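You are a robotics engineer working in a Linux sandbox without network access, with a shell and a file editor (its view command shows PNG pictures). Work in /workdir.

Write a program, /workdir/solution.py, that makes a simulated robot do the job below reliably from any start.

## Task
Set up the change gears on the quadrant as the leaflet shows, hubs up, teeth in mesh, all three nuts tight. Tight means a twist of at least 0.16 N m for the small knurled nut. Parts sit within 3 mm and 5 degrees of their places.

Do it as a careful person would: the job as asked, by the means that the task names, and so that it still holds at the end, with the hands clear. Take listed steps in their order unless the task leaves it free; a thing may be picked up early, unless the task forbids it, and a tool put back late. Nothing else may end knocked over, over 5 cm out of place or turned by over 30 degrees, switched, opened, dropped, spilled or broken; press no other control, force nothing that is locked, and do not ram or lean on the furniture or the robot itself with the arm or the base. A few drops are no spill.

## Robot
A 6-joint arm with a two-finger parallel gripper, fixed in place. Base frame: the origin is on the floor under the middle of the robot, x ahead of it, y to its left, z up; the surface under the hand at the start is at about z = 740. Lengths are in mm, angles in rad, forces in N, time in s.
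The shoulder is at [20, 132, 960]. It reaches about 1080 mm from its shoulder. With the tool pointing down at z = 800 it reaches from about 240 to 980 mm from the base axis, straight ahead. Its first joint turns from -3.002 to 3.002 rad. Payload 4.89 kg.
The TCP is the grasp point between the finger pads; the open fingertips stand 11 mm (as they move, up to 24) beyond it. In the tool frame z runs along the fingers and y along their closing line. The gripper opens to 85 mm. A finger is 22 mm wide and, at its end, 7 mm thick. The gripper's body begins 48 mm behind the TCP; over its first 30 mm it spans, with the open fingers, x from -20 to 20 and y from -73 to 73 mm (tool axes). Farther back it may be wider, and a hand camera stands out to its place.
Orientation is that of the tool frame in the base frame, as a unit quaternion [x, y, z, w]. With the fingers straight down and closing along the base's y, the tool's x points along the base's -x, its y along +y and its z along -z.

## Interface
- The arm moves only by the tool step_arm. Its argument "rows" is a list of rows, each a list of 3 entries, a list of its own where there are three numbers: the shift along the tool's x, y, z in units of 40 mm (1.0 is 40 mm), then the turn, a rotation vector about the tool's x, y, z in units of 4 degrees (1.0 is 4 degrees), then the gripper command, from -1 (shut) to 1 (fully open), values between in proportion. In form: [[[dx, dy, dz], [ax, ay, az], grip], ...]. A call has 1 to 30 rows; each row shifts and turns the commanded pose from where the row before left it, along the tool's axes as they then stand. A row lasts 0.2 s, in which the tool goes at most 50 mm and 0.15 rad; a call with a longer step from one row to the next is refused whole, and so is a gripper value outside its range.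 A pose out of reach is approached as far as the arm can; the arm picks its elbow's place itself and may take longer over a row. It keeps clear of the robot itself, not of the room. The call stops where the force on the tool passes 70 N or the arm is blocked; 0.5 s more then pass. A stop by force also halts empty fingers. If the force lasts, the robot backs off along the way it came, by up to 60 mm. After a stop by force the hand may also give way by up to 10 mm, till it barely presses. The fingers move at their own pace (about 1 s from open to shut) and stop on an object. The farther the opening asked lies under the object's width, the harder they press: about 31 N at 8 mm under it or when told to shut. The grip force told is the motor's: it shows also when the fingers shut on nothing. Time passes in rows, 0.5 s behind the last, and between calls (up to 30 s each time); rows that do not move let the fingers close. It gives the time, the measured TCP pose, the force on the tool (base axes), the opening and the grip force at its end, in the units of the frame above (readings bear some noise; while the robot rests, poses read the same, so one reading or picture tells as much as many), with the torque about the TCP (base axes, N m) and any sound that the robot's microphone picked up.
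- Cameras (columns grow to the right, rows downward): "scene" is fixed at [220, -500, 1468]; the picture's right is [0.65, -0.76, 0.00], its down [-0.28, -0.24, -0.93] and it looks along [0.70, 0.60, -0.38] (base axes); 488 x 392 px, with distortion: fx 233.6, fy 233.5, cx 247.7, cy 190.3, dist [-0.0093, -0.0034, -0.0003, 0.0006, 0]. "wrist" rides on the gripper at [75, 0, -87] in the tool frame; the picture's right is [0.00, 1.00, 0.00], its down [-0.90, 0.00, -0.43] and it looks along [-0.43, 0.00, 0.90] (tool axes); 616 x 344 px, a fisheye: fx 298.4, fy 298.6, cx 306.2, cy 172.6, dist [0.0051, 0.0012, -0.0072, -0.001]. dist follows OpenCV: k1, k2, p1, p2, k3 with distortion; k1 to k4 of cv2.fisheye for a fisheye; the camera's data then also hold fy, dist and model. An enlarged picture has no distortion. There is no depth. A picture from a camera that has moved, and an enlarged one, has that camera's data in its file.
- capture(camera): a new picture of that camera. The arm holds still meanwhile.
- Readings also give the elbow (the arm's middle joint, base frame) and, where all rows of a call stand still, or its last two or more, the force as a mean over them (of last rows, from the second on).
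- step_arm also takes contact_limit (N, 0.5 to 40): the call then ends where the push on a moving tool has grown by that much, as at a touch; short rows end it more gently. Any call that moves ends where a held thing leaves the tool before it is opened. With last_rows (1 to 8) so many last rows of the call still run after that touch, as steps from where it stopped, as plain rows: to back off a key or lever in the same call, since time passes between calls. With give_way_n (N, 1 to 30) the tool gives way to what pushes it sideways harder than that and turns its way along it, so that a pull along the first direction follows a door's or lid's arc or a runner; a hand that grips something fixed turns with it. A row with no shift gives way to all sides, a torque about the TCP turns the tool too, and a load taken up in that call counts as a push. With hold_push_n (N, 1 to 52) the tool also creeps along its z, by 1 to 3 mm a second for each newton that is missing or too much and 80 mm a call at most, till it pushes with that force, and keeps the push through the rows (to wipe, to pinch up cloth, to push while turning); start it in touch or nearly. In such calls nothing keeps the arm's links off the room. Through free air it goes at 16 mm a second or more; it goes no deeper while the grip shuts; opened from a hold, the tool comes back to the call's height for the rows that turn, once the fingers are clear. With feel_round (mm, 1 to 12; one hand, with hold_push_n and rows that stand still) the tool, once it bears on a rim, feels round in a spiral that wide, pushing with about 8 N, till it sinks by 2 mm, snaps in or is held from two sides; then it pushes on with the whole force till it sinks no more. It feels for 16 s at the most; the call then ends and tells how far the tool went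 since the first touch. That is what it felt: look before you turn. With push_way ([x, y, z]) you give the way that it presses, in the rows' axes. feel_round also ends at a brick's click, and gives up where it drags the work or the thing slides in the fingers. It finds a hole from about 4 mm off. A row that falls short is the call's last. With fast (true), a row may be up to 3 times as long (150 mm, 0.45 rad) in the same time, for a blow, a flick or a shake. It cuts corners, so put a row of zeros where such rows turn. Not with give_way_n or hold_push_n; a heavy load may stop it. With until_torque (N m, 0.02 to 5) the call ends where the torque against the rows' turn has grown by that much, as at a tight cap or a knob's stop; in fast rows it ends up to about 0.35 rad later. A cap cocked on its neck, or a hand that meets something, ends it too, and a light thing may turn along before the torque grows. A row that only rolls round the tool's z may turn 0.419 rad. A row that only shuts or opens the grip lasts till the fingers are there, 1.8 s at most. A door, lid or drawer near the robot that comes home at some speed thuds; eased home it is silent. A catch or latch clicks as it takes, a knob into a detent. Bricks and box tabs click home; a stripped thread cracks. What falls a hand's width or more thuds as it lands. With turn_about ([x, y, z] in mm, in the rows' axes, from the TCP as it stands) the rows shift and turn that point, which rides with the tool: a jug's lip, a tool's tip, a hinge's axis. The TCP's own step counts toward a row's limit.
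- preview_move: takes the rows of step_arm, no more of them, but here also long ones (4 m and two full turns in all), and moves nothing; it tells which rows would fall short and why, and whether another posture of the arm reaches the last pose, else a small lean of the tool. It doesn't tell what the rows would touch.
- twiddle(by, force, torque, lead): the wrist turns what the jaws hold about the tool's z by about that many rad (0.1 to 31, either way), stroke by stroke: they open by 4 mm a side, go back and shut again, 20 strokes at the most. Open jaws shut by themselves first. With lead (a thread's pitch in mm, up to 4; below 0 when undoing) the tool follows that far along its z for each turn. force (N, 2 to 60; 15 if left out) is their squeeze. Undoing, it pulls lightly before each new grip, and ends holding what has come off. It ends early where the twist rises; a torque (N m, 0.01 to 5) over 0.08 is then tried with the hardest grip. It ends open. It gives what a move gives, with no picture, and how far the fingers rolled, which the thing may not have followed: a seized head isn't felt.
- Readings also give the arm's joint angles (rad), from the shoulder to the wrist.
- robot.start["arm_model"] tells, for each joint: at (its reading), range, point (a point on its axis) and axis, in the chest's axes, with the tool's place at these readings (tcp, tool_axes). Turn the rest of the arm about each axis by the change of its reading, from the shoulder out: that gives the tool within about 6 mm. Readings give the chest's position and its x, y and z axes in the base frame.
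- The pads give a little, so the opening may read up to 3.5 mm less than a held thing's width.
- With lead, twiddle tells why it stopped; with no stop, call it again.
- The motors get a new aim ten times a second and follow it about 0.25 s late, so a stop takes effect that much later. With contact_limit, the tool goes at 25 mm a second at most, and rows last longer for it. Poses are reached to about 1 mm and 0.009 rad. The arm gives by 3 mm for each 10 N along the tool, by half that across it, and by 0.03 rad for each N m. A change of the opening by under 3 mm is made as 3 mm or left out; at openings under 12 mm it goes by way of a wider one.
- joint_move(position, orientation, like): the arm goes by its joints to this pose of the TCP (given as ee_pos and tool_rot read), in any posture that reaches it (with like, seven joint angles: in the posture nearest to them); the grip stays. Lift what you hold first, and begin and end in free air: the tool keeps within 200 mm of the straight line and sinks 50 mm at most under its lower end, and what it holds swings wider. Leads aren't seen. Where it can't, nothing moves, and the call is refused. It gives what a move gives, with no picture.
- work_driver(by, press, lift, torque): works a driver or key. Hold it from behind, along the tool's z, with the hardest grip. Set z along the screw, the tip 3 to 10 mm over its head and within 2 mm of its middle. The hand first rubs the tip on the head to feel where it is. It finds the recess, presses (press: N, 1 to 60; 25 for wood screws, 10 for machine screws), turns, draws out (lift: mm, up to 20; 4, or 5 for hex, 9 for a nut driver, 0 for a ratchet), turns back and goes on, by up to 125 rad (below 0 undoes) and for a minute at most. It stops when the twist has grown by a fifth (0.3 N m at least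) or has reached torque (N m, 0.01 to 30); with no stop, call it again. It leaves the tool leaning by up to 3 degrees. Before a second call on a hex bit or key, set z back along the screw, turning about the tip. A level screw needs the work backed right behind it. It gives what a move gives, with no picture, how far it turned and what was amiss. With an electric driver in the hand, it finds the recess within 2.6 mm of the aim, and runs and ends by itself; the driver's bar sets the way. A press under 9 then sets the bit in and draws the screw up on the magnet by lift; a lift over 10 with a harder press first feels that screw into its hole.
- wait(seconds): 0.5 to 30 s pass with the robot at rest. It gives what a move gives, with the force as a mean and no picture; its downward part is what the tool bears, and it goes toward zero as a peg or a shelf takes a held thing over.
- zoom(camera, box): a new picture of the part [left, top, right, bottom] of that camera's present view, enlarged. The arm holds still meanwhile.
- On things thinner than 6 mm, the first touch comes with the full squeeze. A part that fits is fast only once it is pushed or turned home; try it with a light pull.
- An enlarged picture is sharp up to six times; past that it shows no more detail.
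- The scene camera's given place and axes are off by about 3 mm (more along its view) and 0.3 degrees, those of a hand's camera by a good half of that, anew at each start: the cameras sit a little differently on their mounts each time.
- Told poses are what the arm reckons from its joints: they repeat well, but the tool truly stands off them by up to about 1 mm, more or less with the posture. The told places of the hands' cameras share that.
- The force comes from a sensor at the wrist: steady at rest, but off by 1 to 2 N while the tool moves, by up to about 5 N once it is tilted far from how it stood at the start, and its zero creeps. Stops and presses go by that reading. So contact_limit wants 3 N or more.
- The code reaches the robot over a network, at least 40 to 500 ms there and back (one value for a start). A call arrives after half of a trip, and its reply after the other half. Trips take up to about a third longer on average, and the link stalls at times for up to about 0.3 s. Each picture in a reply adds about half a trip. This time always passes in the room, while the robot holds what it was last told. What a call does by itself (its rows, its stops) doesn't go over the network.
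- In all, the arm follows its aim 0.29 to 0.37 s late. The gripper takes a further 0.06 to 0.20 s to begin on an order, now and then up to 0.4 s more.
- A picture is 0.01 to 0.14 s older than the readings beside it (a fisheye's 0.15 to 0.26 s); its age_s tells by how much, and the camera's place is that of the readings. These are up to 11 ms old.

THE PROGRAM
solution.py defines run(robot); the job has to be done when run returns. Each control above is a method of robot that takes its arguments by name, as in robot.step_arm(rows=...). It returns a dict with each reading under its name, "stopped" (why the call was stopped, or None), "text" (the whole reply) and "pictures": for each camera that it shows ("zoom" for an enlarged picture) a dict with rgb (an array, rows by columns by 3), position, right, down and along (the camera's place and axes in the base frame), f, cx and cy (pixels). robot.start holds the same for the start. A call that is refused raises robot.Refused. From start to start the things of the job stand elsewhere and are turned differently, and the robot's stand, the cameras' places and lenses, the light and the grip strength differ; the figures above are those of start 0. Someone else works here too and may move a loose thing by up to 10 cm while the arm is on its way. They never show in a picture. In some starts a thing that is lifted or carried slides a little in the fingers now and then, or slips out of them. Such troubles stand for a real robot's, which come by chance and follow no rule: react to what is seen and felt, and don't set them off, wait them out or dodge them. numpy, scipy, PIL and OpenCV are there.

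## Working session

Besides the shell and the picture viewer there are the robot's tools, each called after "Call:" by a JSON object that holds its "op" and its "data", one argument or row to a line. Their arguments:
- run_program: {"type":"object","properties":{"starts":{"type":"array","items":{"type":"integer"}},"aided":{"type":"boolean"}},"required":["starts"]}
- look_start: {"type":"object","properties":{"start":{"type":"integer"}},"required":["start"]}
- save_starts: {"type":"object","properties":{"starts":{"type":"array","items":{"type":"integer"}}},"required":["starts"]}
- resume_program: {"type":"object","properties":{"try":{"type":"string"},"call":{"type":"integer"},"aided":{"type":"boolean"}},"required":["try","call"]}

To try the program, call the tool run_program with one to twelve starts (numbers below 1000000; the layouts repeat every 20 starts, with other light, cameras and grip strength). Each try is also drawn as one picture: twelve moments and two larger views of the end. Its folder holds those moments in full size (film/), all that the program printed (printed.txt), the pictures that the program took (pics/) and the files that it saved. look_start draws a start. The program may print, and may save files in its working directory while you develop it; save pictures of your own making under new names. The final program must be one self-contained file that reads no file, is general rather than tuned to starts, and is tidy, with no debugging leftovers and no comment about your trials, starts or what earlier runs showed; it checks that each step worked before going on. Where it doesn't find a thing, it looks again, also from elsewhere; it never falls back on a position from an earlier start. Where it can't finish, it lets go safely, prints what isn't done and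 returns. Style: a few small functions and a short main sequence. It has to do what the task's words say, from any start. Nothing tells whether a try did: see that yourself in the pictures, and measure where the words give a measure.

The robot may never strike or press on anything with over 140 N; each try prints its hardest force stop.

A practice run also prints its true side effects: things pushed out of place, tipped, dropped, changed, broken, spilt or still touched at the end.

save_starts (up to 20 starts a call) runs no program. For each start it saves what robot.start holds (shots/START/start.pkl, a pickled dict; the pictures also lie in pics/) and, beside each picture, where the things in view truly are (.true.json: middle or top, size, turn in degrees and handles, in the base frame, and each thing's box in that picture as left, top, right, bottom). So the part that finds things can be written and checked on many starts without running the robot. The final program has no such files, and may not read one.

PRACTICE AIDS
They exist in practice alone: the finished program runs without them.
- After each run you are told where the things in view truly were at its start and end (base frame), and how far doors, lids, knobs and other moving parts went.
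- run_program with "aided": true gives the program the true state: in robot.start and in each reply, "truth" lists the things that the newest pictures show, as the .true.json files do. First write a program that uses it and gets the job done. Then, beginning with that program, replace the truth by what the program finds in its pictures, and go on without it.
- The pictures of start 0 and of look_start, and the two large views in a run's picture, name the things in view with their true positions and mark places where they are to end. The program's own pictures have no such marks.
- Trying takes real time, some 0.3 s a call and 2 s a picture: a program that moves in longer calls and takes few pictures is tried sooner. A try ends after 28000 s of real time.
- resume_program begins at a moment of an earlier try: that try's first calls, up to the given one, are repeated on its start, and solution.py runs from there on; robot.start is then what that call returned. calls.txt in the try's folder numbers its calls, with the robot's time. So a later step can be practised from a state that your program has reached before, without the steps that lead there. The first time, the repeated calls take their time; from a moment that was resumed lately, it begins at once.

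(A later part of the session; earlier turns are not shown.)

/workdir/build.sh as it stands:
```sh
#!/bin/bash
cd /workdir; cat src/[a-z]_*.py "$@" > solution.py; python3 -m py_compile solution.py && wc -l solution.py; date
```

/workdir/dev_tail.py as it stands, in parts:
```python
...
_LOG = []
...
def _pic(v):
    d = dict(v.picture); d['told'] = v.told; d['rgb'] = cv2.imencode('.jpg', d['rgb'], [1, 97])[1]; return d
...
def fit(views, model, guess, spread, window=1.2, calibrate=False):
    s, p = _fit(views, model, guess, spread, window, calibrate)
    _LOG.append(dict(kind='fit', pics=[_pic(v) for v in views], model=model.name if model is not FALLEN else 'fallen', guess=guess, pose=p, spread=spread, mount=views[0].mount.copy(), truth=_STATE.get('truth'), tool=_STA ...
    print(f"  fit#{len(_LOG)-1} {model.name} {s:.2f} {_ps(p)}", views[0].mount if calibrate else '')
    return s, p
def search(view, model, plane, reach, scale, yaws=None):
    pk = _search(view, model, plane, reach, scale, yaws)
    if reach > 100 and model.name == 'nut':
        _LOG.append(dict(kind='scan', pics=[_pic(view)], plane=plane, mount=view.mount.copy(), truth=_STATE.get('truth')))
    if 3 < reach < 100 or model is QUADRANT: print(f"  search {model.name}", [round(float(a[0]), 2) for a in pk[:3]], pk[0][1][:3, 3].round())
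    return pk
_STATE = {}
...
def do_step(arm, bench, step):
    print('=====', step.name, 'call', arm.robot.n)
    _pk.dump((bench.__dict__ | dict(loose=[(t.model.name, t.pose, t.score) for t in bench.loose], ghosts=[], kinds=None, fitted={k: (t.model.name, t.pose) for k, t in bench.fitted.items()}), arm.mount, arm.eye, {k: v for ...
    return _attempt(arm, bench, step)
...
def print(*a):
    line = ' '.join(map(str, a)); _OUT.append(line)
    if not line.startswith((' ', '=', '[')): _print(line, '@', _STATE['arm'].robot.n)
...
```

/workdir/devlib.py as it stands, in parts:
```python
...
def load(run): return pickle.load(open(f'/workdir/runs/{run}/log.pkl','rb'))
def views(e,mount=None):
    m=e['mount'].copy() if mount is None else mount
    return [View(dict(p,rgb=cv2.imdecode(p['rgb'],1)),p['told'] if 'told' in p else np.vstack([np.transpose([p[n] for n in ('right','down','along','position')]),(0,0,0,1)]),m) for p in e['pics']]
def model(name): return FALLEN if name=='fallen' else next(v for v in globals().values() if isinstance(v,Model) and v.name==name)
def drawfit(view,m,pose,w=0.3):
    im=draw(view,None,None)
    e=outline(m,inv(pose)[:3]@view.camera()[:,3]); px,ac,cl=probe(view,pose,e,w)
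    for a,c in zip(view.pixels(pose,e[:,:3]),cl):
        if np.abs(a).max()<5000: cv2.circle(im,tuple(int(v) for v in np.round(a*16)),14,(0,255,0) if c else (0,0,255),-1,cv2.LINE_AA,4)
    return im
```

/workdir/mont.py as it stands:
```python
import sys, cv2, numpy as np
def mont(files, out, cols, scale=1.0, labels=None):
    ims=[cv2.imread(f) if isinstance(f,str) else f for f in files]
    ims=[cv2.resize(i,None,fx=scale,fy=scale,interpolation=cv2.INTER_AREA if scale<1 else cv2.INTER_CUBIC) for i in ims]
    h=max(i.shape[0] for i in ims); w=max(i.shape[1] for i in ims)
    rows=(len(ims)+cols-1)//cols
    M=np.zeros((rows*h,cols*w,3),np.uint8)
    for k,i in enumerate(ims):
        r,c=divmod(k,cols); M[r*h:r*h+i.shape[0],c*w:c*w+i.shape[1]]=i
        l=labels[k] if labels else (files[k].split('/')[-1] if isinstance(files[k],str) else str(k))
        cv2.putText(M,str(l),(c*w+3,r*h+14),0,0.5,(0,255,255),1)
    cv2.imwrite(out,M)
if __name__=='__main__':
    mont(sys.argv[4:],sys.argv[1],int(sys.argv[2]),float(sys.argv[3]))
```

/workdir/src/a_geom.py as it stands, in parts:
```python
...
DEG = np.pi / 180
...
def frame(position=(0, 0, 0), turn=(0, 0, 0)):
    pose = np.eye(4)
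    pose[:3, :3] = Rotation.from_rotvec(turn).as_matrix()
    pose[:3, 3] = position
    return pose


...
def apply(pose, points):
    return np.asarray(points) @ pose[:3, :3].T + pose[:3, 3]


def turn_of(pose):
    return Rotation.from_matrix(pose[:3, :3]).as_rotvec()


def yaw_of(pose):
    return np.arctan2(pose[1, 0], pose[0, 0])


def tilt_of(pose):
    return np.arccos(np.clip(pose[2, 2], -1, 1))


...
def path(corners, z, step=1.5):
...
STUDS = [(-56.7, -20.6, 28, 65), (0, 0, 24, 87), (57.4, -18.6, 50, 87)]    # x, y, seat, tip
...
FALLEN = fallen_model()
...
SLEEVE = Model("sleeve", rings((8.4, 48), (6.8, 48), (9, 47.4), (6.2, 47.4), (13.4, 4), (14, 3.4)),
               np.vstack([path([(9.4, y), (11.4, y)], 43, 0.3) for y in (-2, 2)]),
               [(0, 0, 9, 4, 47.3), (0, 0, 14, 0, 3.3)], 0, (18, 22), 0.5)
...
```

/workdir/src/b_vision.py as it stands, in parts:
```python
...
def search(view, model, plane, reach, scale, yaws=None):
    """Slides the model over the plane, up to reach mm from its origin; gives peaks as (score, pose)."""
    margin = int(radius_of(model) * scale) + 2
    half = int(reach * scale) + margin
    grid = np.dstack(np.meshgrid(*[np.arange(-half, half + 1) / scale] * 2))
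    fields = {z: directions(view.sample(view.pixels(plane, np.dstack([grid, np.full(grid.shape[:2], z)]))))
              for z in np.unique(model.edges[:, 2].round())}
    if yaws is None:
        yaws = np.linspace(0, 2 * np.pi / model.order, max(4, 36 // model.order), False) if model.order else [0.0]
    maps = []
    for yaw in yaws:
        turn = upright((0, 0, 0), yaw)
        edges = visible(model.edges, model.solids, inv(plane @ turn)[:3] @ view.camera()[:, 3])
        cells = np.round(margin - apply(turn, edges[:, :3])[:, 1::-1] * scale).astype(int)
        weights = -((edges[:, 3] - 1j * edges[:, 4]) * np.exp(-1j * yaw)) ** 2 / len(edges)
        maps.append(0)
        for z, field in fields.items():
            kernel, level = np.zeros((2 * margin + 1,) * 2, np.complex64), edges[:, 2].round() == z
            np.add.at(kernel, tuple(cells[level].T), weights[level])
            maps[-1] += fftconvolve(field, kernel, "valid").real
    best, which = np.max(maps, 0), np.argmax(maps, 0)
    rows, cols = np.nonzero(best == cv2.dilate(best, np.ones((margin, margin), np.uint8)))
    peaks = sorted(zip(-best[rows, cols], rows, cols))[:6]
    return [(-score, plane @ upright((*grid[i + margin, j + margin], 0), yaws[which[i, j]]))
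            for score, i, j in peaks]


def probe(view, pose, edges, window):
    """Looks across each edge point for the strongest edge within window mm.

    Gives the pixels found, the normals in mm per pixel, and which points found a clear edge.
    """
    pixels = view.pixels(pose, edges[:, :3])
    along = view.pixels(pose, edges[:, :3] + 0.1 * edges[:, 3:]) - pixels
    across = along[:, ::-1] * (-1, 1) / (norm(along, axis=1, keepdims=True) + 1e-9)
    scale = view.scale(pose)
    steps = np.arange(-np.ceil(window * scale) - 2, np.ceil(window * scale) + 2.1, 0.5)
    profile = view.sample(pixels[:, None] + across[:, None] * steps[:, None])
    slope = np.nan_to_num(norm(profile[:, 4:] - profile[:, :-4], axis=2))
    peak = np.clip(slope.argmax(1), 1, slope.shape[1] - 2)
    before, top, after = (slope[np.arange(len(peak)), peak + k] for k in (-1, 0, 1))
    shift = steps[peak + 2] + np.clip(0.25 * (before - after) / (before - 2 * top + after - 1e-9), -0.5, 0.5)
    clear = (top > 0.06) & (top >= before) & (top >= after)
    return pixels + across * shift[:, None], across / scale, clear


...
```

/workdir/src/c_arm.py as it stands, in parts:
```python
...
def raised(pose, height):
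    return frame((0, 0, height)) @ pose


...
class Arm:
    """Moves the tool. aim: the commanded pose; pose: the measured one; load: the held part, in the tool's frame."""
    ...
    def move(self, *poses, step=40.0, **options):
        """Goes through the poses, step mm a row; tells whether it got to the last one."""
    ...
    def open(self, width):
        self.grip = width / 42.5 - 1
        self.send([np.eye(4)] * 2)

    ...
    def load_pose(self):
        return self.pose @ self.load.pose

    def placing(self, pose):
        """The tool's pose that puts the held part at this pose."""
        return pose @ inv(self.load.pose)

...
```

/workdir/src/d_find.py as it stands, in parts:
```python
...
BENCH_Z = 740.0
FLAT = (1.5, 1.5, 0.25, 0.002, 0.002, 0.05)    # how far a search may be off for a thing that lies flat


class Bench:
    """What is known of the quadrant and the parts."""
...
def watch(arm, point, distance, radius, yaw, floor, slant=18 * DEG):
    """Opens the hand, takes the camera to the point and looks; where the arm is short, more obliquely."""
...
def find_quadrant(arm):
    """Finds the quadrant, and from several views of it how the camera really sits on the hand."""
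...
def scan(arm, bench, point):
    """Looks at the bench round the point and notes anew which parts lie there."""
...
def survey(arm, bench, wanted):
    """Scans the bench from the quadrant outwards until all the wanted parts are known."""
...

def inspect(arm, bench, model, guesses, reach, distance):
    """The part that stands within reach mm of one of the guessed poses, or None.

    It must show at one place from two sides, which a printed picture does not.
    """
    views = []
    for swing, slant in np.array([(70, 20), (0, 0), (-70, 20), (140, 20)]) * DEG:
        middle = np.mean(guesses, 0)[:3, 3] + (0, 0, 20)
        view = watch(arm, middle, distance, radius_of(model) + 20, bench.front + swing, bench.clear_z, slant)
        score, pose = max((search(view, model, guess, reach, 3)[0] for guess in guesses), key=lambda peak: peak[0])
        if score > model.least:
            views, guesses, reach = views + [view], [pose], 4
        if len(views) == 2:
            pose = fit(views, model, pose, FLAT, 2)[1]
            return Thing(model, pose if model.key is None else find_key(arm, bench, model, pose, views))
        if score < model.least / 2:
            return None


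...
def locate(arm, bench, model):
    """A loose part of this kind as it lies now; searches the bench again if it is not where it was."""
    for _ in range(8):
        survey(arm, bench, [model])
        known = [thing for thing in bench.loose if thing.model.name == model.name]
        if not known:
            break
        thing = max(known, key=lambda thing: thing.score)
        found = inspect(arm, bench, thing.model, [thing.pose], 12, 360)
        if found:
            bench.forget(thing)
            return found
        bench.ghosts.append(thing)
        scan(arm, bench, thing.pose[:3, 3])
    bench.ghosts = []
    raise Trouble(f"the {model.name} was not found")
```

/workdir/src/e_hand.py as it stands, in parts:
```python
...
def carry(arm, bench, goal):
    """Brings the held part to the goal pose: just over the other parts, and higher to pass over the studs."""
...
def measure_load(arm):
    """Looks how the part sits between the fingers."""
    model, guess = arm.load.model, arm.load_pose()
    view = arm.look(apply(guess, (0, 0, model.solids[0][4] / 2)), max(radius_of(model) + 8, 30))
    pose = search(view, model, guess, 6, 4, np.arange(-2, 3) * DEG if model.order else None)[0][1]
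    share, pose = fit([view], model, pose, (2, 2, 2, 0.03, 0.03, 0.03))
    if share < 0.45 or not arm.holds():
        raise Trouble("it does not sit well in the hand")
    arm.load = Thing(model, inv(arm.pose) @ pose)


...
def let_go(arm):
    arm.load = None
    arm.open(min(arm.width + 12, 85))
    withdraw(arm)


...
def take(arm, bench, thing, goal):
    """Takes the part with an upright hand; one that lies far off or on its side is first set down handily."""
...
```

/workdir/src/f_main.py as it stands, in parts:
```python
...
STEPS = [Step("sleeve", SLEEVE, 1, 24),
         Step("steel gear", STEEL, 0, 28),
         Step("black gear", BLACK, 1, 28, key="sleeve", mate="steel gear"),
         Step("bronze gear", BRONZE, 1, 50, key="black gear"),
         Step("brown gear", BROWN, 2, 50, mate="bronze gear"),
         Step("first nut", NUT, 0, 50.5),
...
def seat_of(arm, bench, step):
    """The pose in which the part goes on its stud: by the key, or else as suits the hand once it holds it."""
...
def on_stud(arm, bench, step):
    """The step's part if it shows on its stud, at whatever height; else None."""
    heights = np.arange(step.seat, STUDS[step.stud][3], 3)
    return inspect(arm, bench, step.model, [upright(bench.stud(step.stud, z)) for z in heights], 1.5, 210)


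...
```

```bash
cd /workdir; f(){ awk -v a=$2 -v b=$3 '/^ \[[0-9]+\]/{n=substr($1,2)+0} n>=a&&n<=b' runs/015_start$1/out.txt | cut -c1-250; }; echo == 61; f 61 165 200; echo == 68; f 68 100 125; echo == 70; f 70 55 78
```

```text
== 61
 [169] t392.4 step_arm {'contact_limit': 6} p[874.7, 38.2, 776.0] F[-0.4, 0.0, 0.5] M[0.01, -0.07, 0.03] w43.5 g0.0 
 [170] t394.1 step_arm {} p[874.7, 38.2, 775.5] F[-0.1, 0.1, 0.6] M[-0.04, 0.0, 0.03] w30.0 g24.4 
 [171] t398.4 step_arm {} p[766.1, -161.6, 810.7] F[-0.8, -0.5, -0.8] M[0.07, -0.11, 0.01] w30.0 g25.6 
 [172] t403.2 step_arm {} p[655.7, -365.9, 875.3] F[-0.3, 0.6, -1.2] M[-0.09, -0.03, 0.0] w29.7 g25.3 
  search brown gear [0.28] [ 654. -365.  840.]
  fit#45 brown gear 0.50 [ 654.19 -365.34  839.18] yaw -54.0 tilt 1.7 
   in hand [ 1.38 -0.02 36.13] moved [0.75 0.79 0.68] [-0.11  1.5  -0.8 ]
 [174] t405.6 step_arm {'contact_limit': 8} p[654.9, -366.2, 866.4] F[-0.1, 0.2, -0.6] M[-0.03, -0.02, 0.01] w29.7 g24.8 
 [175] t407.1 step_arm {'contact_limit': 8} p[654.6, -367.1, 859.2] F[-0.1, 0.3, 0.6] M[-0.04, -0.02, 0.02] w29.7 g25.2 
 [176] t408.5 step_arm {'contact_limit': 8} p[654.8, -367.2, 856.1] F[-0.3, 0.2, -0.1] M[-0.04, -0.03, 0.03] w29.7 g24.8 
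 [177] t409.8 step_arm {'contact_limit': 8} p[653.6, -367.6, 852.5] F[-0.5, -0.3, -0.4] M[0.05, -0.09, 0.02] w29.7 g24.9 
 [178] t411.9 step_arm {'contact_limit': 8} p[653.5, -367.1, 842.5] F[-2.5, 2.2, 0.2] M[0.0, 0.06, 0.02] w29.7 g24.7 
 [179] t413.2 step_arm {'contact_limit': 8} p[653.7, -367.0, 838.8] F[0.3, 0.0, -0.2] M[-0.01, 0.02, 0.03] w29.7 g24.8 
 [180] t415.0 step_arm {'contact_limit': 8} p[653.2, -367.2, 836.2] F[0.0, 0.2, 0.6] M[0.0, 0.03, 0.04] w29.7 g24.5 stopped in row 5: TOUCH
 [181] t432.6 step_arm {'hold_push_n': 8, 'feel_round': 4} p[653.0, -367.5, 834.2] F[9.7, 13.1, 7.0] M[0.11, -0.15, 0.01] w29.7 g24.5 the tool went since the first touch: [-0.5, -0.3, -1.8]
 [182] t434.1 step_arm {'contact_limit': 8} p[653.0, -367.4, 834.3] F[0.2, 0.5, 0.9] M[0.0, -0.08, -0.04] w29.7 g24.5 stopped in row 3: TOUCH
 [183] t440.0 step_arm {'hold_push_n': 8, 'feel_round': 4} p[652.8, -367.4, 834.1] F[-0.3, 0.4, 0.1] M[0.03, -0.08, 0.0] w29.7 g24.5 the tool went since the first touch: [-0.1, 0.0, -0.2] | stopped in row 3: it sank and bears again, or is held from t
 [184] t441.7 step_arm {'contact_limit': 8} p[653.2, -366.9, 841.5] F[-0.7, 0.3, -0.8] M[-0.05, -0.12, 0.01] w29.7 g25.0 
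 [185] t443.1 step_arm {'contact_limit': 8} p[653.2, -367.2, 838.7] F[0.0, 0.5, -0.7] M[-0.08, -0.04, 0.02] w29.7 g24.5 
 [186] t445.0 step_arm {'contact_limit': 8} p[653.2, -367.1, 834.5] F[0.0, 0.3, 1.1] M[-0.04, -0.06, 0.02] w29.7 g24.4 stopped in row 6: TOUCH
brown gear: it did not go down its stud
 [187] t449.0 step_arm {} p[566.0, -304.3, 810.9] F[-0.3, 0.3, 0.1] M[-0.05, -0.05, 0.02] w29.7 g24.6 
 [188] t454.0 step_arm {'contact_limit': 5} p[566.8, -305.1, 775.6] F[-0.1, 0.2, 0.6] M[-0.02, 0.02, 0.01] w29.7 g24.7 stopped in row 21: TOUCH
 [191] t458.8 joint_move {} p[565.7, -304.1, 825.6] F[-0.3, 0.6, -0.2] M[-0.1, -0.08, 0.0] w42.0 g0.0 
  search bronze gear [0.47] [ 708. -340.  790.]
  fit#46 bronze gear 0.75 [ 707.29 -339.68  790.03] yaw -2.1 tilt 0.0 
  fit#47 bronze gear 0.84 [ 707.19 -339.61  790.07] yaw -2.0 tilt 0.0 
  fit#48 bronze gear 0.84 [ 707.52 -339.85  789.97] yaw -2.0 tilt 0.1 
   key -20.1 2 2.0 0.74 []
  search brown gear [0.54] [ 567. -305.  740.]
  search brown gear [0.5] [ 566. -305.  740.]
  fit#49 brown gear 0.73 [ 566.44 -304.81  740.86] yaw -50.0 tilt 0.1 
  search brown gear [0.68] [ 566. -305.  741.]
  fit#50 brown gear 0.80 [ 566.16 -304.66  740.69] yaw -50.1 tilt 0.1 
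== 68
 [103] t229.0 step_arm {'contact_limit': 6} p[666.0, -519.4, 775.4] F[-0.6, 0.2, -0.4] M[0.01, -0.09, 0.01] w44.7 g0.1 
 [104] t230.7 step_arm {} p[665.1, -519.6, 775.6] F[-0.7, -0.7, 0.2] M[0.12, 0.02, 0.0] w29.9 g24.9 
 [105] t237.5 step_arm {} p[706.4, -339.8, 873.6] F[-0.2, 0.4, -3.9] M[-0.03, -0.04, -0.01] w29.9 g24.7 
  search black gear [0.26] [ 704. -341.  838.]
  fit#26 black gear 0.41 [ 705.88 -340.12  835.56] yaw 160.1 tilt 0.9 
black gear: it does not sit well in the hand
 [107] t241.8 step_arm {} p[636.4, -233.5, 809.5] F[-0.2, 0.1, -3.7] M[0.04, -0.03, 0.01] w29.9 g25.2 
 [108] t246.0 step_arm {'contact_limit': 5} p[636.6, -233.7, 779.8] F[-0.3, -0.3, -3.2] M[0.05, -0.09, 0.02] w29.9 g25.2 stopped in row 18: TOUCH
 [111] t250.4 joint_move {} p[636.4, -233.2, 829.9] F[-0.4, -0.2, -0.6] M[0.06, -0.05, -0.01] w42.3 g0.1 
  search sleeve [0.88] [ 707. -340.  767.]
  fit#27 sleeve 0.67 [ 706.77 -340.07  765.95] yaw 0.0 tilt 0.1 
  fit#28 sleeve 0.63 [ 706.67 -340.03  765.88] yaw 0.0 tilt 0.1 
  fit#29 sleeve 0.82 [ 706.9  -340.13  765.44] yaw 0.1 tilt 0.1 
  fit#30 sleeve 0.63 [ 706.67 -340.03  765.88] yaw 0.0 tilt 0.1 
  fit#31 sleeve 0.82 [ 706.9  -340.13  765.44] yaw 0.1 tilt 0.1 
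  fit#32 sleeve 0.79 [ 706.86 -340.15  765.64] yaw 0.1 tilt 0.2 
   key 159.0 3 2.55 1.04 []
  search steel gear [0.67] [ 733. -285.  768.]
  fit#33 steel gear 0.80 [ 732.43 -284.83  768.21] yaw 9.9 tilt 0.0 
  search black gear [0.56] [ 637. -233.  740.]
  search black gear [0.58] [ 637. -233.  740.]
  fit#34 black gear 0.81 [ 637.56 -233.46  740.51] yaw 164.9 tilt 0.1 
  fit#35 black gear 0.87 [ 637.61 -233.28  740.42] yaw 164.9 tilt 0.2 
  fit#36 black gear 0.88 [ 637.53 -233.57  740.28] yaw 164.9 tilt 0.1 
   key 154.9 2 1.93 0.23 []
  search black gear [0.77] [ 637. -233.  741.]
  fit#37 black gear 0.84 [ 637.05 -233.22  740.36] yaw 155.1 tilt 0.1 
== 70
 [56] t143.0 step_arm {'contact_limit': 8} p[672.0, -374.7, 875.0] F[0.1, -0.2, -0.7] M[0.05, 0.01, 0.0] w18.0 g29.8 
 [57] t144.5 step_arm {'contact_limit': 8} p[672.1, -374.7, 868.0] F[-0.2, 0.6, -0.3] M[-0.07, -0.02, 0.01] w18.0 g30.1 
 [58] t145.8 step_arm {'contact_limit': 8} p[672.1, -375.0, 864.3] F[-0.4, 0.6, -0.5] M[-0.06, -0.06, 0.01] w18.0 g29.6 
 [59] t147.2 step_arm {'contact_limit': 8} p[671.2, -375.3, 861.4] F[-0.4, 0.6, -0.7] M[-0.04, -0.06, 0.01] w18.0 g29.7 
 [60] t151.9 step_arm {'contact_limit': 8} p[671.4, -375.4, 824.7] F[-0.2, -0.3, -0.2] M[0.05, -0.03, -0.01] w18.0 g29.9 
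 [61] t153.2 step_arm {'contact_limit': 8} p[671.3, -375.2, 822.5] F[-0.7, 0.5, -0.3] M[-0.06, -0.09, 0.0] w18.0 g30.1 
 [62] t156.1 step_arm {'contact_limit': 8} p[671.8, -375.4, 810.0] F[-0.4, 0.7, 0.6] M[-0.14, -0.07, 0.0] w18.0 g29.5 stopped in row 9: TOUCH
 [65] t161.1 joint_move {} p[671.9, -375.9, 859.8] F[-0.4, 0.4, -0.1] M[-0.05, -0.05, 0.0] w30.0 g0.1 
  search sleeve [0.87] [ 672. -375.  770.]
  fit#15 sleeve 0.47 [ 671.31 -375.05  769.77] yaw 0.0 tilt 0.0 
  fit#16 sleeve 0.51 [ 670.43 -375.6   769.62] yaw 0.0 tilt 0.1 
  fit#17 sleeve 0.50 [ 671.8  -375.43  769.66] yaw 0.0 tilt 0.1 
  fit#18 sleeve 0.51 [ 670.43 -375.6   769.62] yaw 0.0 tilt 0.1 
  fit#19 sleeve 0.50 [ 671.8  -375.43  769.66] yaw 0.0 tilt 0.1 
  fit#20 sleeve 0.54 [ 670.89 -375.35  769.63] yaw 0.0 tilt 0.1 
   key -18.0 3 1.47 1.09 []
sleeve: it is not on its seat
 [74] t178.8 joint_move {} p[618.8, -426.8, 1011.9] F[0.1, -0.1, -1.2] M[0.01, 0.01, -0.01] w85.2 g0.0 
  search sleeve [0.87] [ 671. -375.  767.]
  fit#22 sleeve 0.68 [ 671.2  -375.15  766.55] yaw 0.1 tilt 0.1 
  fit#23 sleeve 0.67 [ 671.26 -375.06  766.45] yaw 0.1 tilt 0.1 
  fit#24 sleeve 0.71 [ 671.2  -375.2   766.15] yaw 0.1 tilt 0.1 
  fit#25 sleeve 0.67 [ 671.26 -375.06  766.45] yaw 0.1 tilt 0.1 
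  fit#26 sleeve 0.71 [ 671.2  -375.2   766.15] yaw 0.1 tilt 0.1 
  fit#27 sleeve 0.81 [ 671.18 -375.09  766.23] yaw 0.1 tilt 0.1 
   key -20.9 3 2.25 1.27 []
===== steel gear call 82
  search steel gear [0.5] [ 782. -413.  740.]
  search steel gear [0.63] [ 781. -413.  740.]
  fit#28 steel gear 0.88 [ 781.69 -413.14  740.53] yaw -32.1 tilt 0.0 
  search steel gear [0.02] [ 777. -414.  741.]
steel gear: it has been moved
```

```bash
cd /workdir; f(){ awk -v a=$2 -v b=$3 '/^ \[[0-9]+\]/{n=substr($1,2)+0} n>=a&&n<=b' runs/015_start$1/out.txt | cut -c1-250; }; echo == 71; f 71 154 180;  f 71 241 262; grep -h "in hand" runs/015*/out.txt | python3 -c "
import sys,re,numpy as np
for l in sys.stdin:
    n=np.array([float(x) for x in re.findall(r'-?\d+\.?\d*',l)])
    if abs(n[3:6]).max()>1.6 or abs(n[6:]).max()>1.5: print(l,end='')
"; grep -h "nut rise" runs/015*/out.txt | awk '{print $3}' | sort -n | tr '\n' ' '; grep -h -o "stopped: .*" runs/015*/out.txt | sed 's/[0-9.]\+/N/g' | sort | uniq -c
```

```text
== 71
 [156] t333.7 step_arm {'contact_limit': 6} p[817.8, 490.4, 777.1] F[-0.3, 0.0, -0.2] M[0.0, -0.04, 0.01] w44.4 g0.1 
 [157] t335.4 step_arm {} p[817.9, 490.2, 777.4] F[-0.2, 0.2, -0.1] M[-0.04, -0.01, 0.01] w30.0 g44.2 
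 [158] t337.8 step_arm {} p[752.3, 377.4, 812.0] F[-0.1, -0.3, -0.1] M[0.06, 0.01, -0.02] w0.0 g34.6 stopped in row 9: the held thing left the tool; the commanded pose is now the measured one
brown gear: the arm was stopped on its way
 [161] t342.2 joint_move {} p[752.1, 377.0, 862.1] F[-0.6, 0.4, -0.3] M[-0.05, -0.05, -0.01] w12.0 g0.0 
  search bronze gear [0.68] [640. 210. 790.]
  fit#43 bronze gear 0.67 [640.34 210.23 790.4 ] yaw 7.5 tilt 0.0 
  fit#44 bronze gear 0.81 [640.79 210.1  790.39] yaw 7.5 tilt 0.1 
  fit#45 bronze gear 0.84 [640.22 210.33 790.47] yaw 7.5 tilt 0.0 
   key 25.5 2 1.99 0.69 []
  search brown gear [0.45] [789. 420. 740.]
  search brown gear [0.54] [789. 420. 740.]
  fit#46 brown gear 0.61 [789.42 420.02 741.05] yaw 5.6 tilt 0.0 
  search brown gear [0.77] [789. 419. 741.]
  fit#47 brown gear 0.77 [789.19 419.28 740.97] yaw 5.6 tilt 0.0 
 [177] t372.2 step_arm {'contact_limit': 6} p[790.0, 418.3, 776.9] F[-0.2, -0.3, 0.1] M[0.03, -0.02, -0.01] w43.6 g0.1 
 [178] t373.9 step_arm {} p[790.0, 418.4, 776.6] F[-0.1, -0.2, 0.0] M[0.05, 0.03, 0.0] w29.6 g43.7 
 [179] t376.7 step_arm {} p[738.7, 337.7, 811.9] F[0.2, -0.2, -1.1] M[0.04, 0.06, -0.01] w29.6 g43.5 
 [180] t381.2 step_arm {} p[621.9, 151.1, 875.3] F[-0.3, -0.1, -1.4] M[0.04, -0.03, -0.02] w29.6 g44.5 
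  search brown gear [0.64] [621. 151. 840.]
  fit#48 brown gear 0.73 [621.24 151.11 839.59] yaw -24.8 tilt 0.1 
   in hand [ 0.73 -0.04 35.71] moved [ 0.28 -1.14  0.08] [-0.09  0.17 -0.11]
 [243] t670.9 step_arm {'contact_limit': 6} p[573.3, -69.1, 765.6] F[0.0, -0.9, -0.1] M[0.12, 0.02, -0.02] w40.0 g0.0 
 [244] t672.7 step_arm {} p[573.3, -69.1, 765.6] F[0.0, -0.6, 0.1] M[0.12, 0.03, -0.02] w25.6 g43.2 
 [245] t674.7 step_arm {} p[595.9, 24.8, 800.5] F[0.5, -0.5, -0.4] M[0.07, 0.09, -0.03] w0.0 g34.1 stopped in row 8: the held thing left the tool; the commanded pose is now the measured one
second nut: the arm was stopped on its way
 [248] t679.1 joint_move {} p[595.3, 24.7, 850.4] F[0.0, -0.7, -0.3] M[0.09, 0.02, -0.02] w12.0 g0.1 
 [253] t695.7 step_arm {'contact_limit': 3} p[639.8, 209.7, 836.2] F[-0.2, -0.3, 0.9] M[0.05, -0.01, -0.02] w14.4 g0.0 
 [254] t697.0 step_arm {'contact_limit': 3} p[639.9, 209.7, 836.2] F[0.0, -0.3, 1.2] M[0.04, 0.02, -0.02] w14.4 g0.0 stopped in row 4: TOUCH
   nut rise -12.1
  search nut [0.9] [586. -15. 740.]
  search nut [0.93] [586. -16. 740.]
  fit#56 nut 0.62 [586.2  -15.49 740.43] yaw -0.1 tilt 0.0 
  search nut [0.73] [586. -16. 740.]
  fit#57 nut 0.80 [585.6  -16.19 740.53] yaw -0.1 tilt 0.0 
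   in hand [-0.21  0.   29.62] moved [0.03 0.51 4.18] [ 0.27  0.68 -0.  ]
   in hand [ 0.7   0.03 30.74] moved [ 0.2  -0.49  5.16] [ 0.14  1.08 -0.  ]
   in hand [ 0.19 -0.16 39.  ] moved [ 0.13 -0.11  4.2 ] [0.04 0.93 0.45]
   in hand [-0.56  0.03 29.73] moved [0.07 0.1  4.04] [-0.24  0.63  0.  ]
   in hand [ 1.33 -0.01 29.42] moved [0.29 0.8  3.31] [-0.19  0.76  0.  ]
-12.1 0.59 0.59 0.62 0.63 0.63 0.64 0.74 0.79 0.8 0.8 0.85 0.88 0.89 0.9 0.9 0.9 0.9 0.9 0.9 0.9 0.94 0.94 0.95 1.0 1.0 1.0 1.03 1.04 1.05 1.06 1.08 1.1 1.12 1.14 1.28 1.3 7.99 8.04 8.1 8.13 8.18 8.19 8.19 8.19 8.2 8.2 8.2 8.22 8.24 8.3 8.3 8.3 8.33 8.33 8.34 8.35 8.35 8.36 8.38 8.4 8.4 8.44 8.44 8.45 8.5 8.5 8.5 8.52 8.54 8.58 8.6 8.6       2 stopped: it turns too hard, or the strokes slip, at about N N m
     36 stopped: the twist at the wrist rose to the torque asked for
```

```bash
cd /workdir; cat > t5.py <<'E'
from devlib import *
import glob
rows=[]
for run in sorted(glob.glob('runs/015*')):
    L=load(run[5:])
    for k,e in enumerate(L):
        if e['kind']!='fit' or tuple(e['spread'])!=(2,2,2,0.03,0.03,0.03): continue
        m=model(e['model']); v=views(e)[0]; g=e['guess']
        t=time.process_time()
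        yaws=np.linspace(-np.pi,np.pi,9)[:-1]/m.order if m.order else None
        c=[search(v,m,raised(g,-d),5,4,yaws)[0] for d in (0,2.5,5,7.5)]
        best=max(c,key=lambda p:p[0]); s,p=fit([v],m,best[1],(2,2,2,.03,.03,.03))
        s0,p0=fit([v],m,g,(2,2,2,.03,.03,.03))
        d=inv(p0)@p
        if s0<0.62 or abs(d[:3,3]).max()>0.5 or abs(s-s0)>0.05 or (m.order and abs(yaw_of(d))>0.3*DEG):
            print(run[9:],k,m.name,np.round([a[0] for a in c],2),f"old {s0:.2f} new {s:.2f} diff",d[:3,3],turn_of(d)/DEG,f"tilt {tilt_of(p)/DEG:.1f} t{time.process_time()-t:.1f}")
E
python3 t5.py; python3 - <<'E'
import sys; sys.path.insert(0,'/workdir')
from devlib import *
ims=[]
for run,k in (('015_start61',45),('015_start68',26)):
    e=load(run)[k]; v=views(e)[0]; ims.append(drawfit(v,model(e['model']),e['pose']))
mont(ims,'/workdir/v/a.png',2)
E
```

```text
start61 12 sleeve [0.2  0.19 0.15 0.15] old 0.31 new 0.39 diff [0.12 0.96 0.05] [  0.93  -1.82 133.46] tilt 1.8 t2.5
start61 45 brown gear [0.48 0.5  0.26 0.19] old 0.47 new 0.76 diff [ 0.56  0.46 -0.38] [ 0.89 -0.85 -4.46] tilt 0.5 t2.6
start68 14 sleeve [0.2  0.18 0.15 0.14] old 0.45 new 0.42 diff [-1.12 -0.24 -1.  ] [ -1.38  -0.73 -44.81] tilt 1.1 t2.0
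start68 26 black gear [0.3  0.44 0.57 0.3 ] old 0.43 new 0.72 diff [-0.48 -0.88 -1.36] [-0.35  0.02 -4.95] tilt 0.7 t1.5
start69 12 sleeve [0.19 0.17 0.16 0.17] old 0.45 new 0.41 diff [-3.44 -2.18 -1.03] [ -0.31  -0.26 -47.28] tilt 0.1 t2.0
start70 14 sleeve [0.19 0.18 0.16 0.16] old 0.28 new 0.38 diff [-1.52 -2.03 -0.59] [ -1.16  -2.5  135.87] tilt 1.7 t1.7
start71 13 sleeve [0.21 0.19 0.17 0.17] old 0.25 new 0.36 diff [-2.32 -1.78 -0.1 ] [ -0.21  -1.54 132.67] tilt 0.6 t1.8
start72 11 sleeve [0.28 0.29 0.32 0.24] old 0.38 new 0.40 diff [-5.05  0.16 -6.9 ] [ -1.64  -1.42 179.25] tilt 0.2 t1.5
start73 10 sleeve [0.22 0.22 0.21 0.21] old 0.40 new 0.35 diff [-0.78 -0.53  0.23] [ -1.16   0.49 -44.63] tilt 0.7 t1.2
start74 14 sleeve [0.17 0.14 0.14 0.15] old 0.41 new 0.48 diff [-1.49 -2.08 -0.14] [ -1.35  -0.9  134.47] tilt 0.8 t1.6
start75 11 sleeve [0.16 0.16 0.16 0.18] old 0.45 new 0.36 diff [ 6.05  4.   -7.46] [-1.12 -2.12  1.32] tilt 0.3 t1.2
start76 12 sleeve [0.16 0.15 0.16 0.15] old 0.43 new 0.46 diff [ 0.58 -2.04 -0.46] [   1.02   -0.79 -179.95] tilt 1.1 t2.0
start77 13 sleeve [0.18 0.18 0.17 0.16] old 0.52 new 0.50 diff [ 5.33 -5.07  1.27] [ 1.67 -2.53 -2.67] tilt 1.9 t1.2
start78 13 sleeve [0.17 0.16 0.15 0.15] old 0.50 new 0.49 diff [0.63 0.81 0.71] [ 0.57 -0.72 -0.52] tilt 0.6 t1.3
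```

View /workdir/v/a.png

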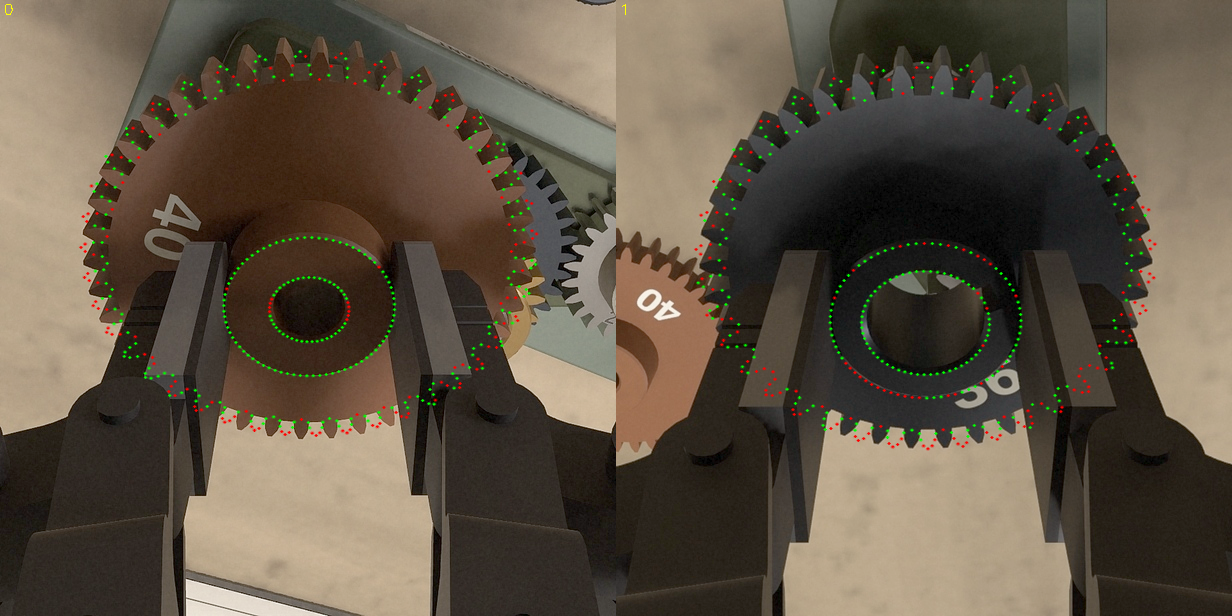

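```bash
cd /workdir; python3 - <<'E'
def sub(f,a,b):
    s=open(f).read(); assert s.count(a)==1,(f,a,s.count(a)); open(f,'w').write(s.replace(a,b))
sub('devlib.py',"isinstance(v,Model) and v.name==name","isinstance(v,Model) and v is not FALLEN and v.name==name")
v='src/b_vision.py'
sub(v,'''        yaws = np.linspace(0, 2 * np.pi / model.order, max(4, 36 // model.order), False) if model.order else [0.0]
''','''        yaws = np.linspace(-np.pi, np.pi, max(4, 36 // model.order), False) / model.order if model.order else [0.0]
''')
sub(v,'''def probe(view''','''def best_match(view, model, guesses, reach, scale):
    return max((search(view, model, guess, reach, scale)[0] for guess in guesses), key=lambda peak: peak[0])


def probe(view''')
E
cat > t5.py <<'E'
from devlib import *
import glob
for run in sorted(glob.glob('runs/01[45]*')):
    L=load(run[5:])
    for k,e in enumerate(L):
        if e['kind']!='fit': continue
        m=model(e['model']); g=e['guess']
        if tuple(e['spread'])==(2,2,2,0.03,0.03,0.03):
            v=views(e)[0]
            best=best_match(v,m,[raised(g,-d) for d in (0,2.5,5,7.5)],5,4); s,p=fit([v],m,best[1],(2,2,2,.03,.03,.03))
            s0,p0=fit([v],m,g,(2,2,2,.03,.03,.03))
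            d=inv(p0)@p
            if s<0.6 or abs(d[:3,3]).max()>0.5 or abs(s-s0)>0.05 or (m.order and abs(yaw_of(d))>0.3*DEG):
                print(run[9:],k,m.name,f"{best[0]:.2f} old {s0:.2f} new {s:.2f} diff",d[:3,3],turn_of(d)/DEG,f"tilt {tilt_of(p)/DEG:.1f}")
        elif len(e['pics'])==2 and m is SLEEVE:
            vs=views(e); s,p=fit(vs,m,g,(1.5,1.5,3,.002,.002,.05),2)
            print(run[9:],k,'   sleeve z',e['pose'][2,3].round(1),'->',p[2,3].round(1),round(s,2), (p-e['pose'])[:2,3])
E
python3 t5.py
```

```text
start61 8    sleeve z 741.0 -> 741.8 0.73 [-0.07  0.05]
start63 8    sleeve z 741.1 -> 742.2 0.75 [-0.5   0.17]
start63 19    sleeve z 739.8 -> 739.9 0.52 [-0.03 -0.01]
start63 24    sleeve z 766.2 -> 764.0 0.61 [ 0.69 -0.09]
start64 7    sleeve z 741.2 -> 742.1 0.74 [-0.01 -0.01]
start64 11    sleeve z 740.8 -> 741.0 0.73 [-0.01 -0.01]
start64 16    sleeve z 770.2 -> 764.1 0.7 [0.41 0.09]
start64 22    sleeve z 766.9 -> 766.1 0.7 [ 0.07 -0.03]
start65 9    sleeve z 740.1 -> 739.8 0.55 [0.08 0.03]
start65 17    sleeve z 766.3 -> 765.5 0.71 [0.07 0.04]
start66 8    sleeve z 740.4 -> 741.2 0.51 [-0.22  0.02]
start66 13    sleeve z 766.3 -> 765.6 0.71 [0.02 0.05]
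start67 8    sleeve z 741.0 -> 741.2 0.53 [-0.07 -0.03]
start67 13    sleeve z 770.7 -> 765.4 0.56 [0.1 0.2]
start67 19    sleeve z 767.1 -> 766.4 0.73 [0.05 0.02]
start61 8    sleeve z 740.5 -> 741.4 0.61 [-0.15 -0.08]
start61 13    sleeve z 764.4 -> 764.8 0.71 [-0.02 -0.02]
start61 45 brown gear 0.50 old 0.47 new 0.76 diff [ 0.56  0.46 -0.38] [ 0.89 -0.85 -4.46] tilt 0.5
start68 10    sleeve z 740.1 -> 741.4 0.41 [ 0.12 -0.81]
start68 15    sleeve z 765.9 -> 765.1 0.71 [0.08 0.02]
start68 26 black gear 0.57 old 0.43 new 0.72 diff [-0.48 -0.88 -1.36] [-0.35  0.02 -4.95] tilt 0.7
start68 27    sleeve z 766.0 -> 765.0 0.71 [0.12 0.01]
start69 8    sleeve z 741.0 -> 741.2 0.73 [-0.03 -0.01]
start69 13    sleeve z 766.1 -> 765.0 0.75 [0.06 0.04]
start70 10    sleeve z 740.7 -> 742.2 0.57 [-0.45 -0.21]
start70 15    sleeve z 769.8 -> 765.3 0.7 [ 0.34 -0.03]
start70 22    sleeve z 766.6 -> 766.1 0.66 [0.02 0.01]
start71 9    sleeve z 741.0 -> 742.2 0.55 [-0.13 -0.34]
start71 14    sleeve z 766.4 -> 765.6 0.71 [0.03 0.07]
start72 7    sleeve z 741.1 -> 741.9 0.68 [ 0.   -0.04]
start72 12    sleeve z 766.9 -> 766.1 0.6 [0.01 0.08]
start73 6    sleeve z 740.5 -> 740.8 0.63 [-0.04 -0.  ]
start73 11    sleeve z 766.6 -> 764.4 0.69 [0.59 0.09]
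start74 7    sleeve z 740.3 -> 740.4 0.69 [-0.   -0.02]
start74 15    sleeve z 766.1 -> 764.6 0.69 [0.03 0.04]
start75 7    sleeve z 739.7 -> 740.7 0.54 [-0.26 -0.13]
start75 12    sleeve z 765.9 -> 763.8 0.64 [ 0.52 -0.05]
start76 8    sleeve z 740.8 -> 741.7 0.65 [-0.1   0.34]
start76 13    sleeve z 766.6 -> 765.8 0.71 [0.05 0.03]
start77 9    sleeve z 739.7 -> 740.5 0.56 [ 0.06 -0.05]
start77 14    sleeve z 766.0 -> 765.1 0.65 [0.14 0.02]
start78 9    sleeve z 740.4 -> 740.9 0.68 [-0.08 -0.  ]
start78 14    sleeve z 766.1 -> 765.3 0.67 [0.05 0.05]
```

```bash
cd /workdir; python3 - <<'E'
def sub(f,a,b):
    s=open(f).read(); assert s.count(a)==1,(f,a,s.count(a)); open(f,'w').write(s.replace(a,b))
d='src/d_find.py'
sub(d,'def inspect(arm, bench, model, guesses, reach, distance):','def inspect(arm, bench, model, guesses, reach, distance, spread):')
sub(d,'''max((search(view, model, guess, reach, 3)[0] for guess in guesses), key=lambda peak: peak[0])''','best_match(view, model, guesses, reach, 3)')
sub(d,'pose = fit(views, model, pose, FLAT, 2)[1]','pose = fit(views, model, pose, spread, 2)[1]')
sub(d,'[thing.pose], 12, 360)','[thing.pose], 12, 360, FLAT)')
sub(d,'''FLAT = (1.5, 1.5, 0.25, 0.002, 0.002, 0.05)    # how far a search may be off for a thing that lies flat
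''','''FLAT = (1.5, 1.5, 0.25, 0.002, 0.002, 0.05)    # how far a search may be off for a part on the bench,
LEVEL = (1.5, 1.5, 3, 0.002, 0.002, 0.05)      # on a stud
HELD = (2, 2, 2, 0.03, 0.03, 0.03)             # and in the hand
''')
sub('src/f_main.py','for z in heights], 1.5, 210)','for z in heights], 1.5, 210, LEVEL)')
e='src/e_hand.py'
sub(e,'''    pose = search(view, model, guess, 6, 4, np.arange(-2, 3) * DEG if model.order else None)[0][1]
    share, pose = fit([view], model, pose, (2, 2, 2, 0.03, 0.03, 0.03))
''','''    pose = best_match(view, model, [raised(guess, -slide) for slide in (0, 2.5, 5, 7.5)], 5, 4)[1]
    share, pose = fit([view], model, pose, HELD)
''')
E
cat > dev_drop.py <<'E'


_carry = carry
def _save(arm, bench):
    _pk.dump((bench.__dict__ | dict(loose=[(t.model.name, t.pose, t.score) for t in bench.loose], ghosts=[], kinds=None, fitted={k: (t.model.name, t.pose) for k, t in bench.fitted.items()}), arm.mount, arm.eye, {k: v for k, v in arm.lens.items()}, arm.aim, arm.grip), open(f'state_{arm.robot.n}.pkl', 'wb'))
def _drop_step(arm, bench, step, rng):
    for go in range(4):
        thing = locate(arm, bench, step.model)
        take(arm, bench, thing, seat_of(arm, bench, step))
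        goal = raised(seat_of(arm, bench, step), STUDS[step.stud][3] - step.seat + 12)
        goal[2, 3] = bench.z + 99
        d = (arm.load_pose() - goal)[:3, 3] * (1, 1, 0); d /= norm(d); r = rng.uniform(10, 75)
        carry(arm, bench, frame(d * (r + 50)) @ goal)
        a = arm.placing(frame(d * (r + 20)) @ goal); b = arm.placing(frame(d * (r - 40)) @ goal)
        arm.move(a, step=20); arm.grip = (arm.width + 14) / 42.5 - 1; arm.move(b, step=20)
        name = step.model.name.split()[0]
        let_go(arm); point = arm.pose[:3, 3].copy(); point[2] = bench.z + 25
        _save(arm, bench); n = arm.robot.n
        vs = [watch(arm, point, 330, 150, bench.front, bench.clear_z, 0), watch(arm, point, 260, 130, bench.front + 70 * DEG, bench.clear_z, 25 * DEG)]
        tr = [t for t in _STATE['truth'] if name in t['name']]
        _LOG.append(dict(kind='drop', model=step.model.name, pics=[_pic(v) for v in vs], mount=arm.mount.copy(), truth=_STATE['truth'], point=point, n=n, q=bench.quadrant))
        zs = [t['middle'][2] for t in tr]
        print('drop', step.name, 'r', round(r), 'state', n, [apply(inv(bench.quadrant), t['middle']).round().tolist() for t in tr])
        if not tr or any(abs(z - {'sleeve': 764, 'nut': 746}.get(name, 751)) > 1.5 for z in zs): return
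        scan(arm, bench, point)
def _run(robot):
    arm = Arm(robot); rng = np.random.default_rng(int(arm.lens['rgb'].sum()))
    bench = Bench(find_quadrant(arm)); survey(arm, bench, [step.model for step in STEPS])
    k = rng.choice([0, 1, 2, 3, 4, 5, 5, 5])
    for step in STEPS[:k]: do_step(arm, bench, step)
    _drop_step(arm, bench, STEPS[rng.integers(5, 8) if k == 5 else k], rng)
E
./build.sh dev_tail.py dev_drop.py; python3 -c "
import json,glob
print(json.load(open(glob.glob('shots/*/pics/*wrist*.true.json')[0])))" | cut -c1-500
```

```text
997 solution.py
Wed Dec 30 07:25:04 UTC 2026
{'time_s': 0.0, 'things': [{'name': 'keyed sleeve', 'centre': [1003.0, -226.0, 764.0], 'size': [28.0, 28.0, 48.0], 'yaw': 25.0, 'tilt': 0, 'foot_top_z': [740.0, 788.0], 'box': [197, 265, 216, 290]}, {'name': 'bright steel gear', 'centre': [940.0, -87.0, 751.0], 'size': [52.0, 52.0, 22.0], 'yaw': 157.0, 'tilt': 0, 'foot_top_z': [740.0, 762.0], 'box': [254, 241, 282, 264]}, {'name': 'black keyed gear', 'centre': [620.0, -447.0, 751.0], 'size': [76.0, 76.0, 22.0], 'yaw': -81.0, 'tilt': 0, 'foot_top
```

```bash
cd /workdir; sed -i "s/t\['middle'\]\[2\] for/t['centre'][2] for/; s/\[apply(inv(bench.quadrant), t\['middle'\]).round().tolist() for t in tr\]/[(apply(inv(bench.quadrant), t['centre']).round().tolist(), t['tilt']) for t in tr if abs(apply(inv(bench.quadrant), t['centre'])[:2]).max() < 200]/" dev_drop.py; grep -n middle dev_drop.py; ./build.sh dev_tail.py dev_drop.py
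```

```text
997 solution.py
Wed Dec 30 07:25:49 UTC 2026
```

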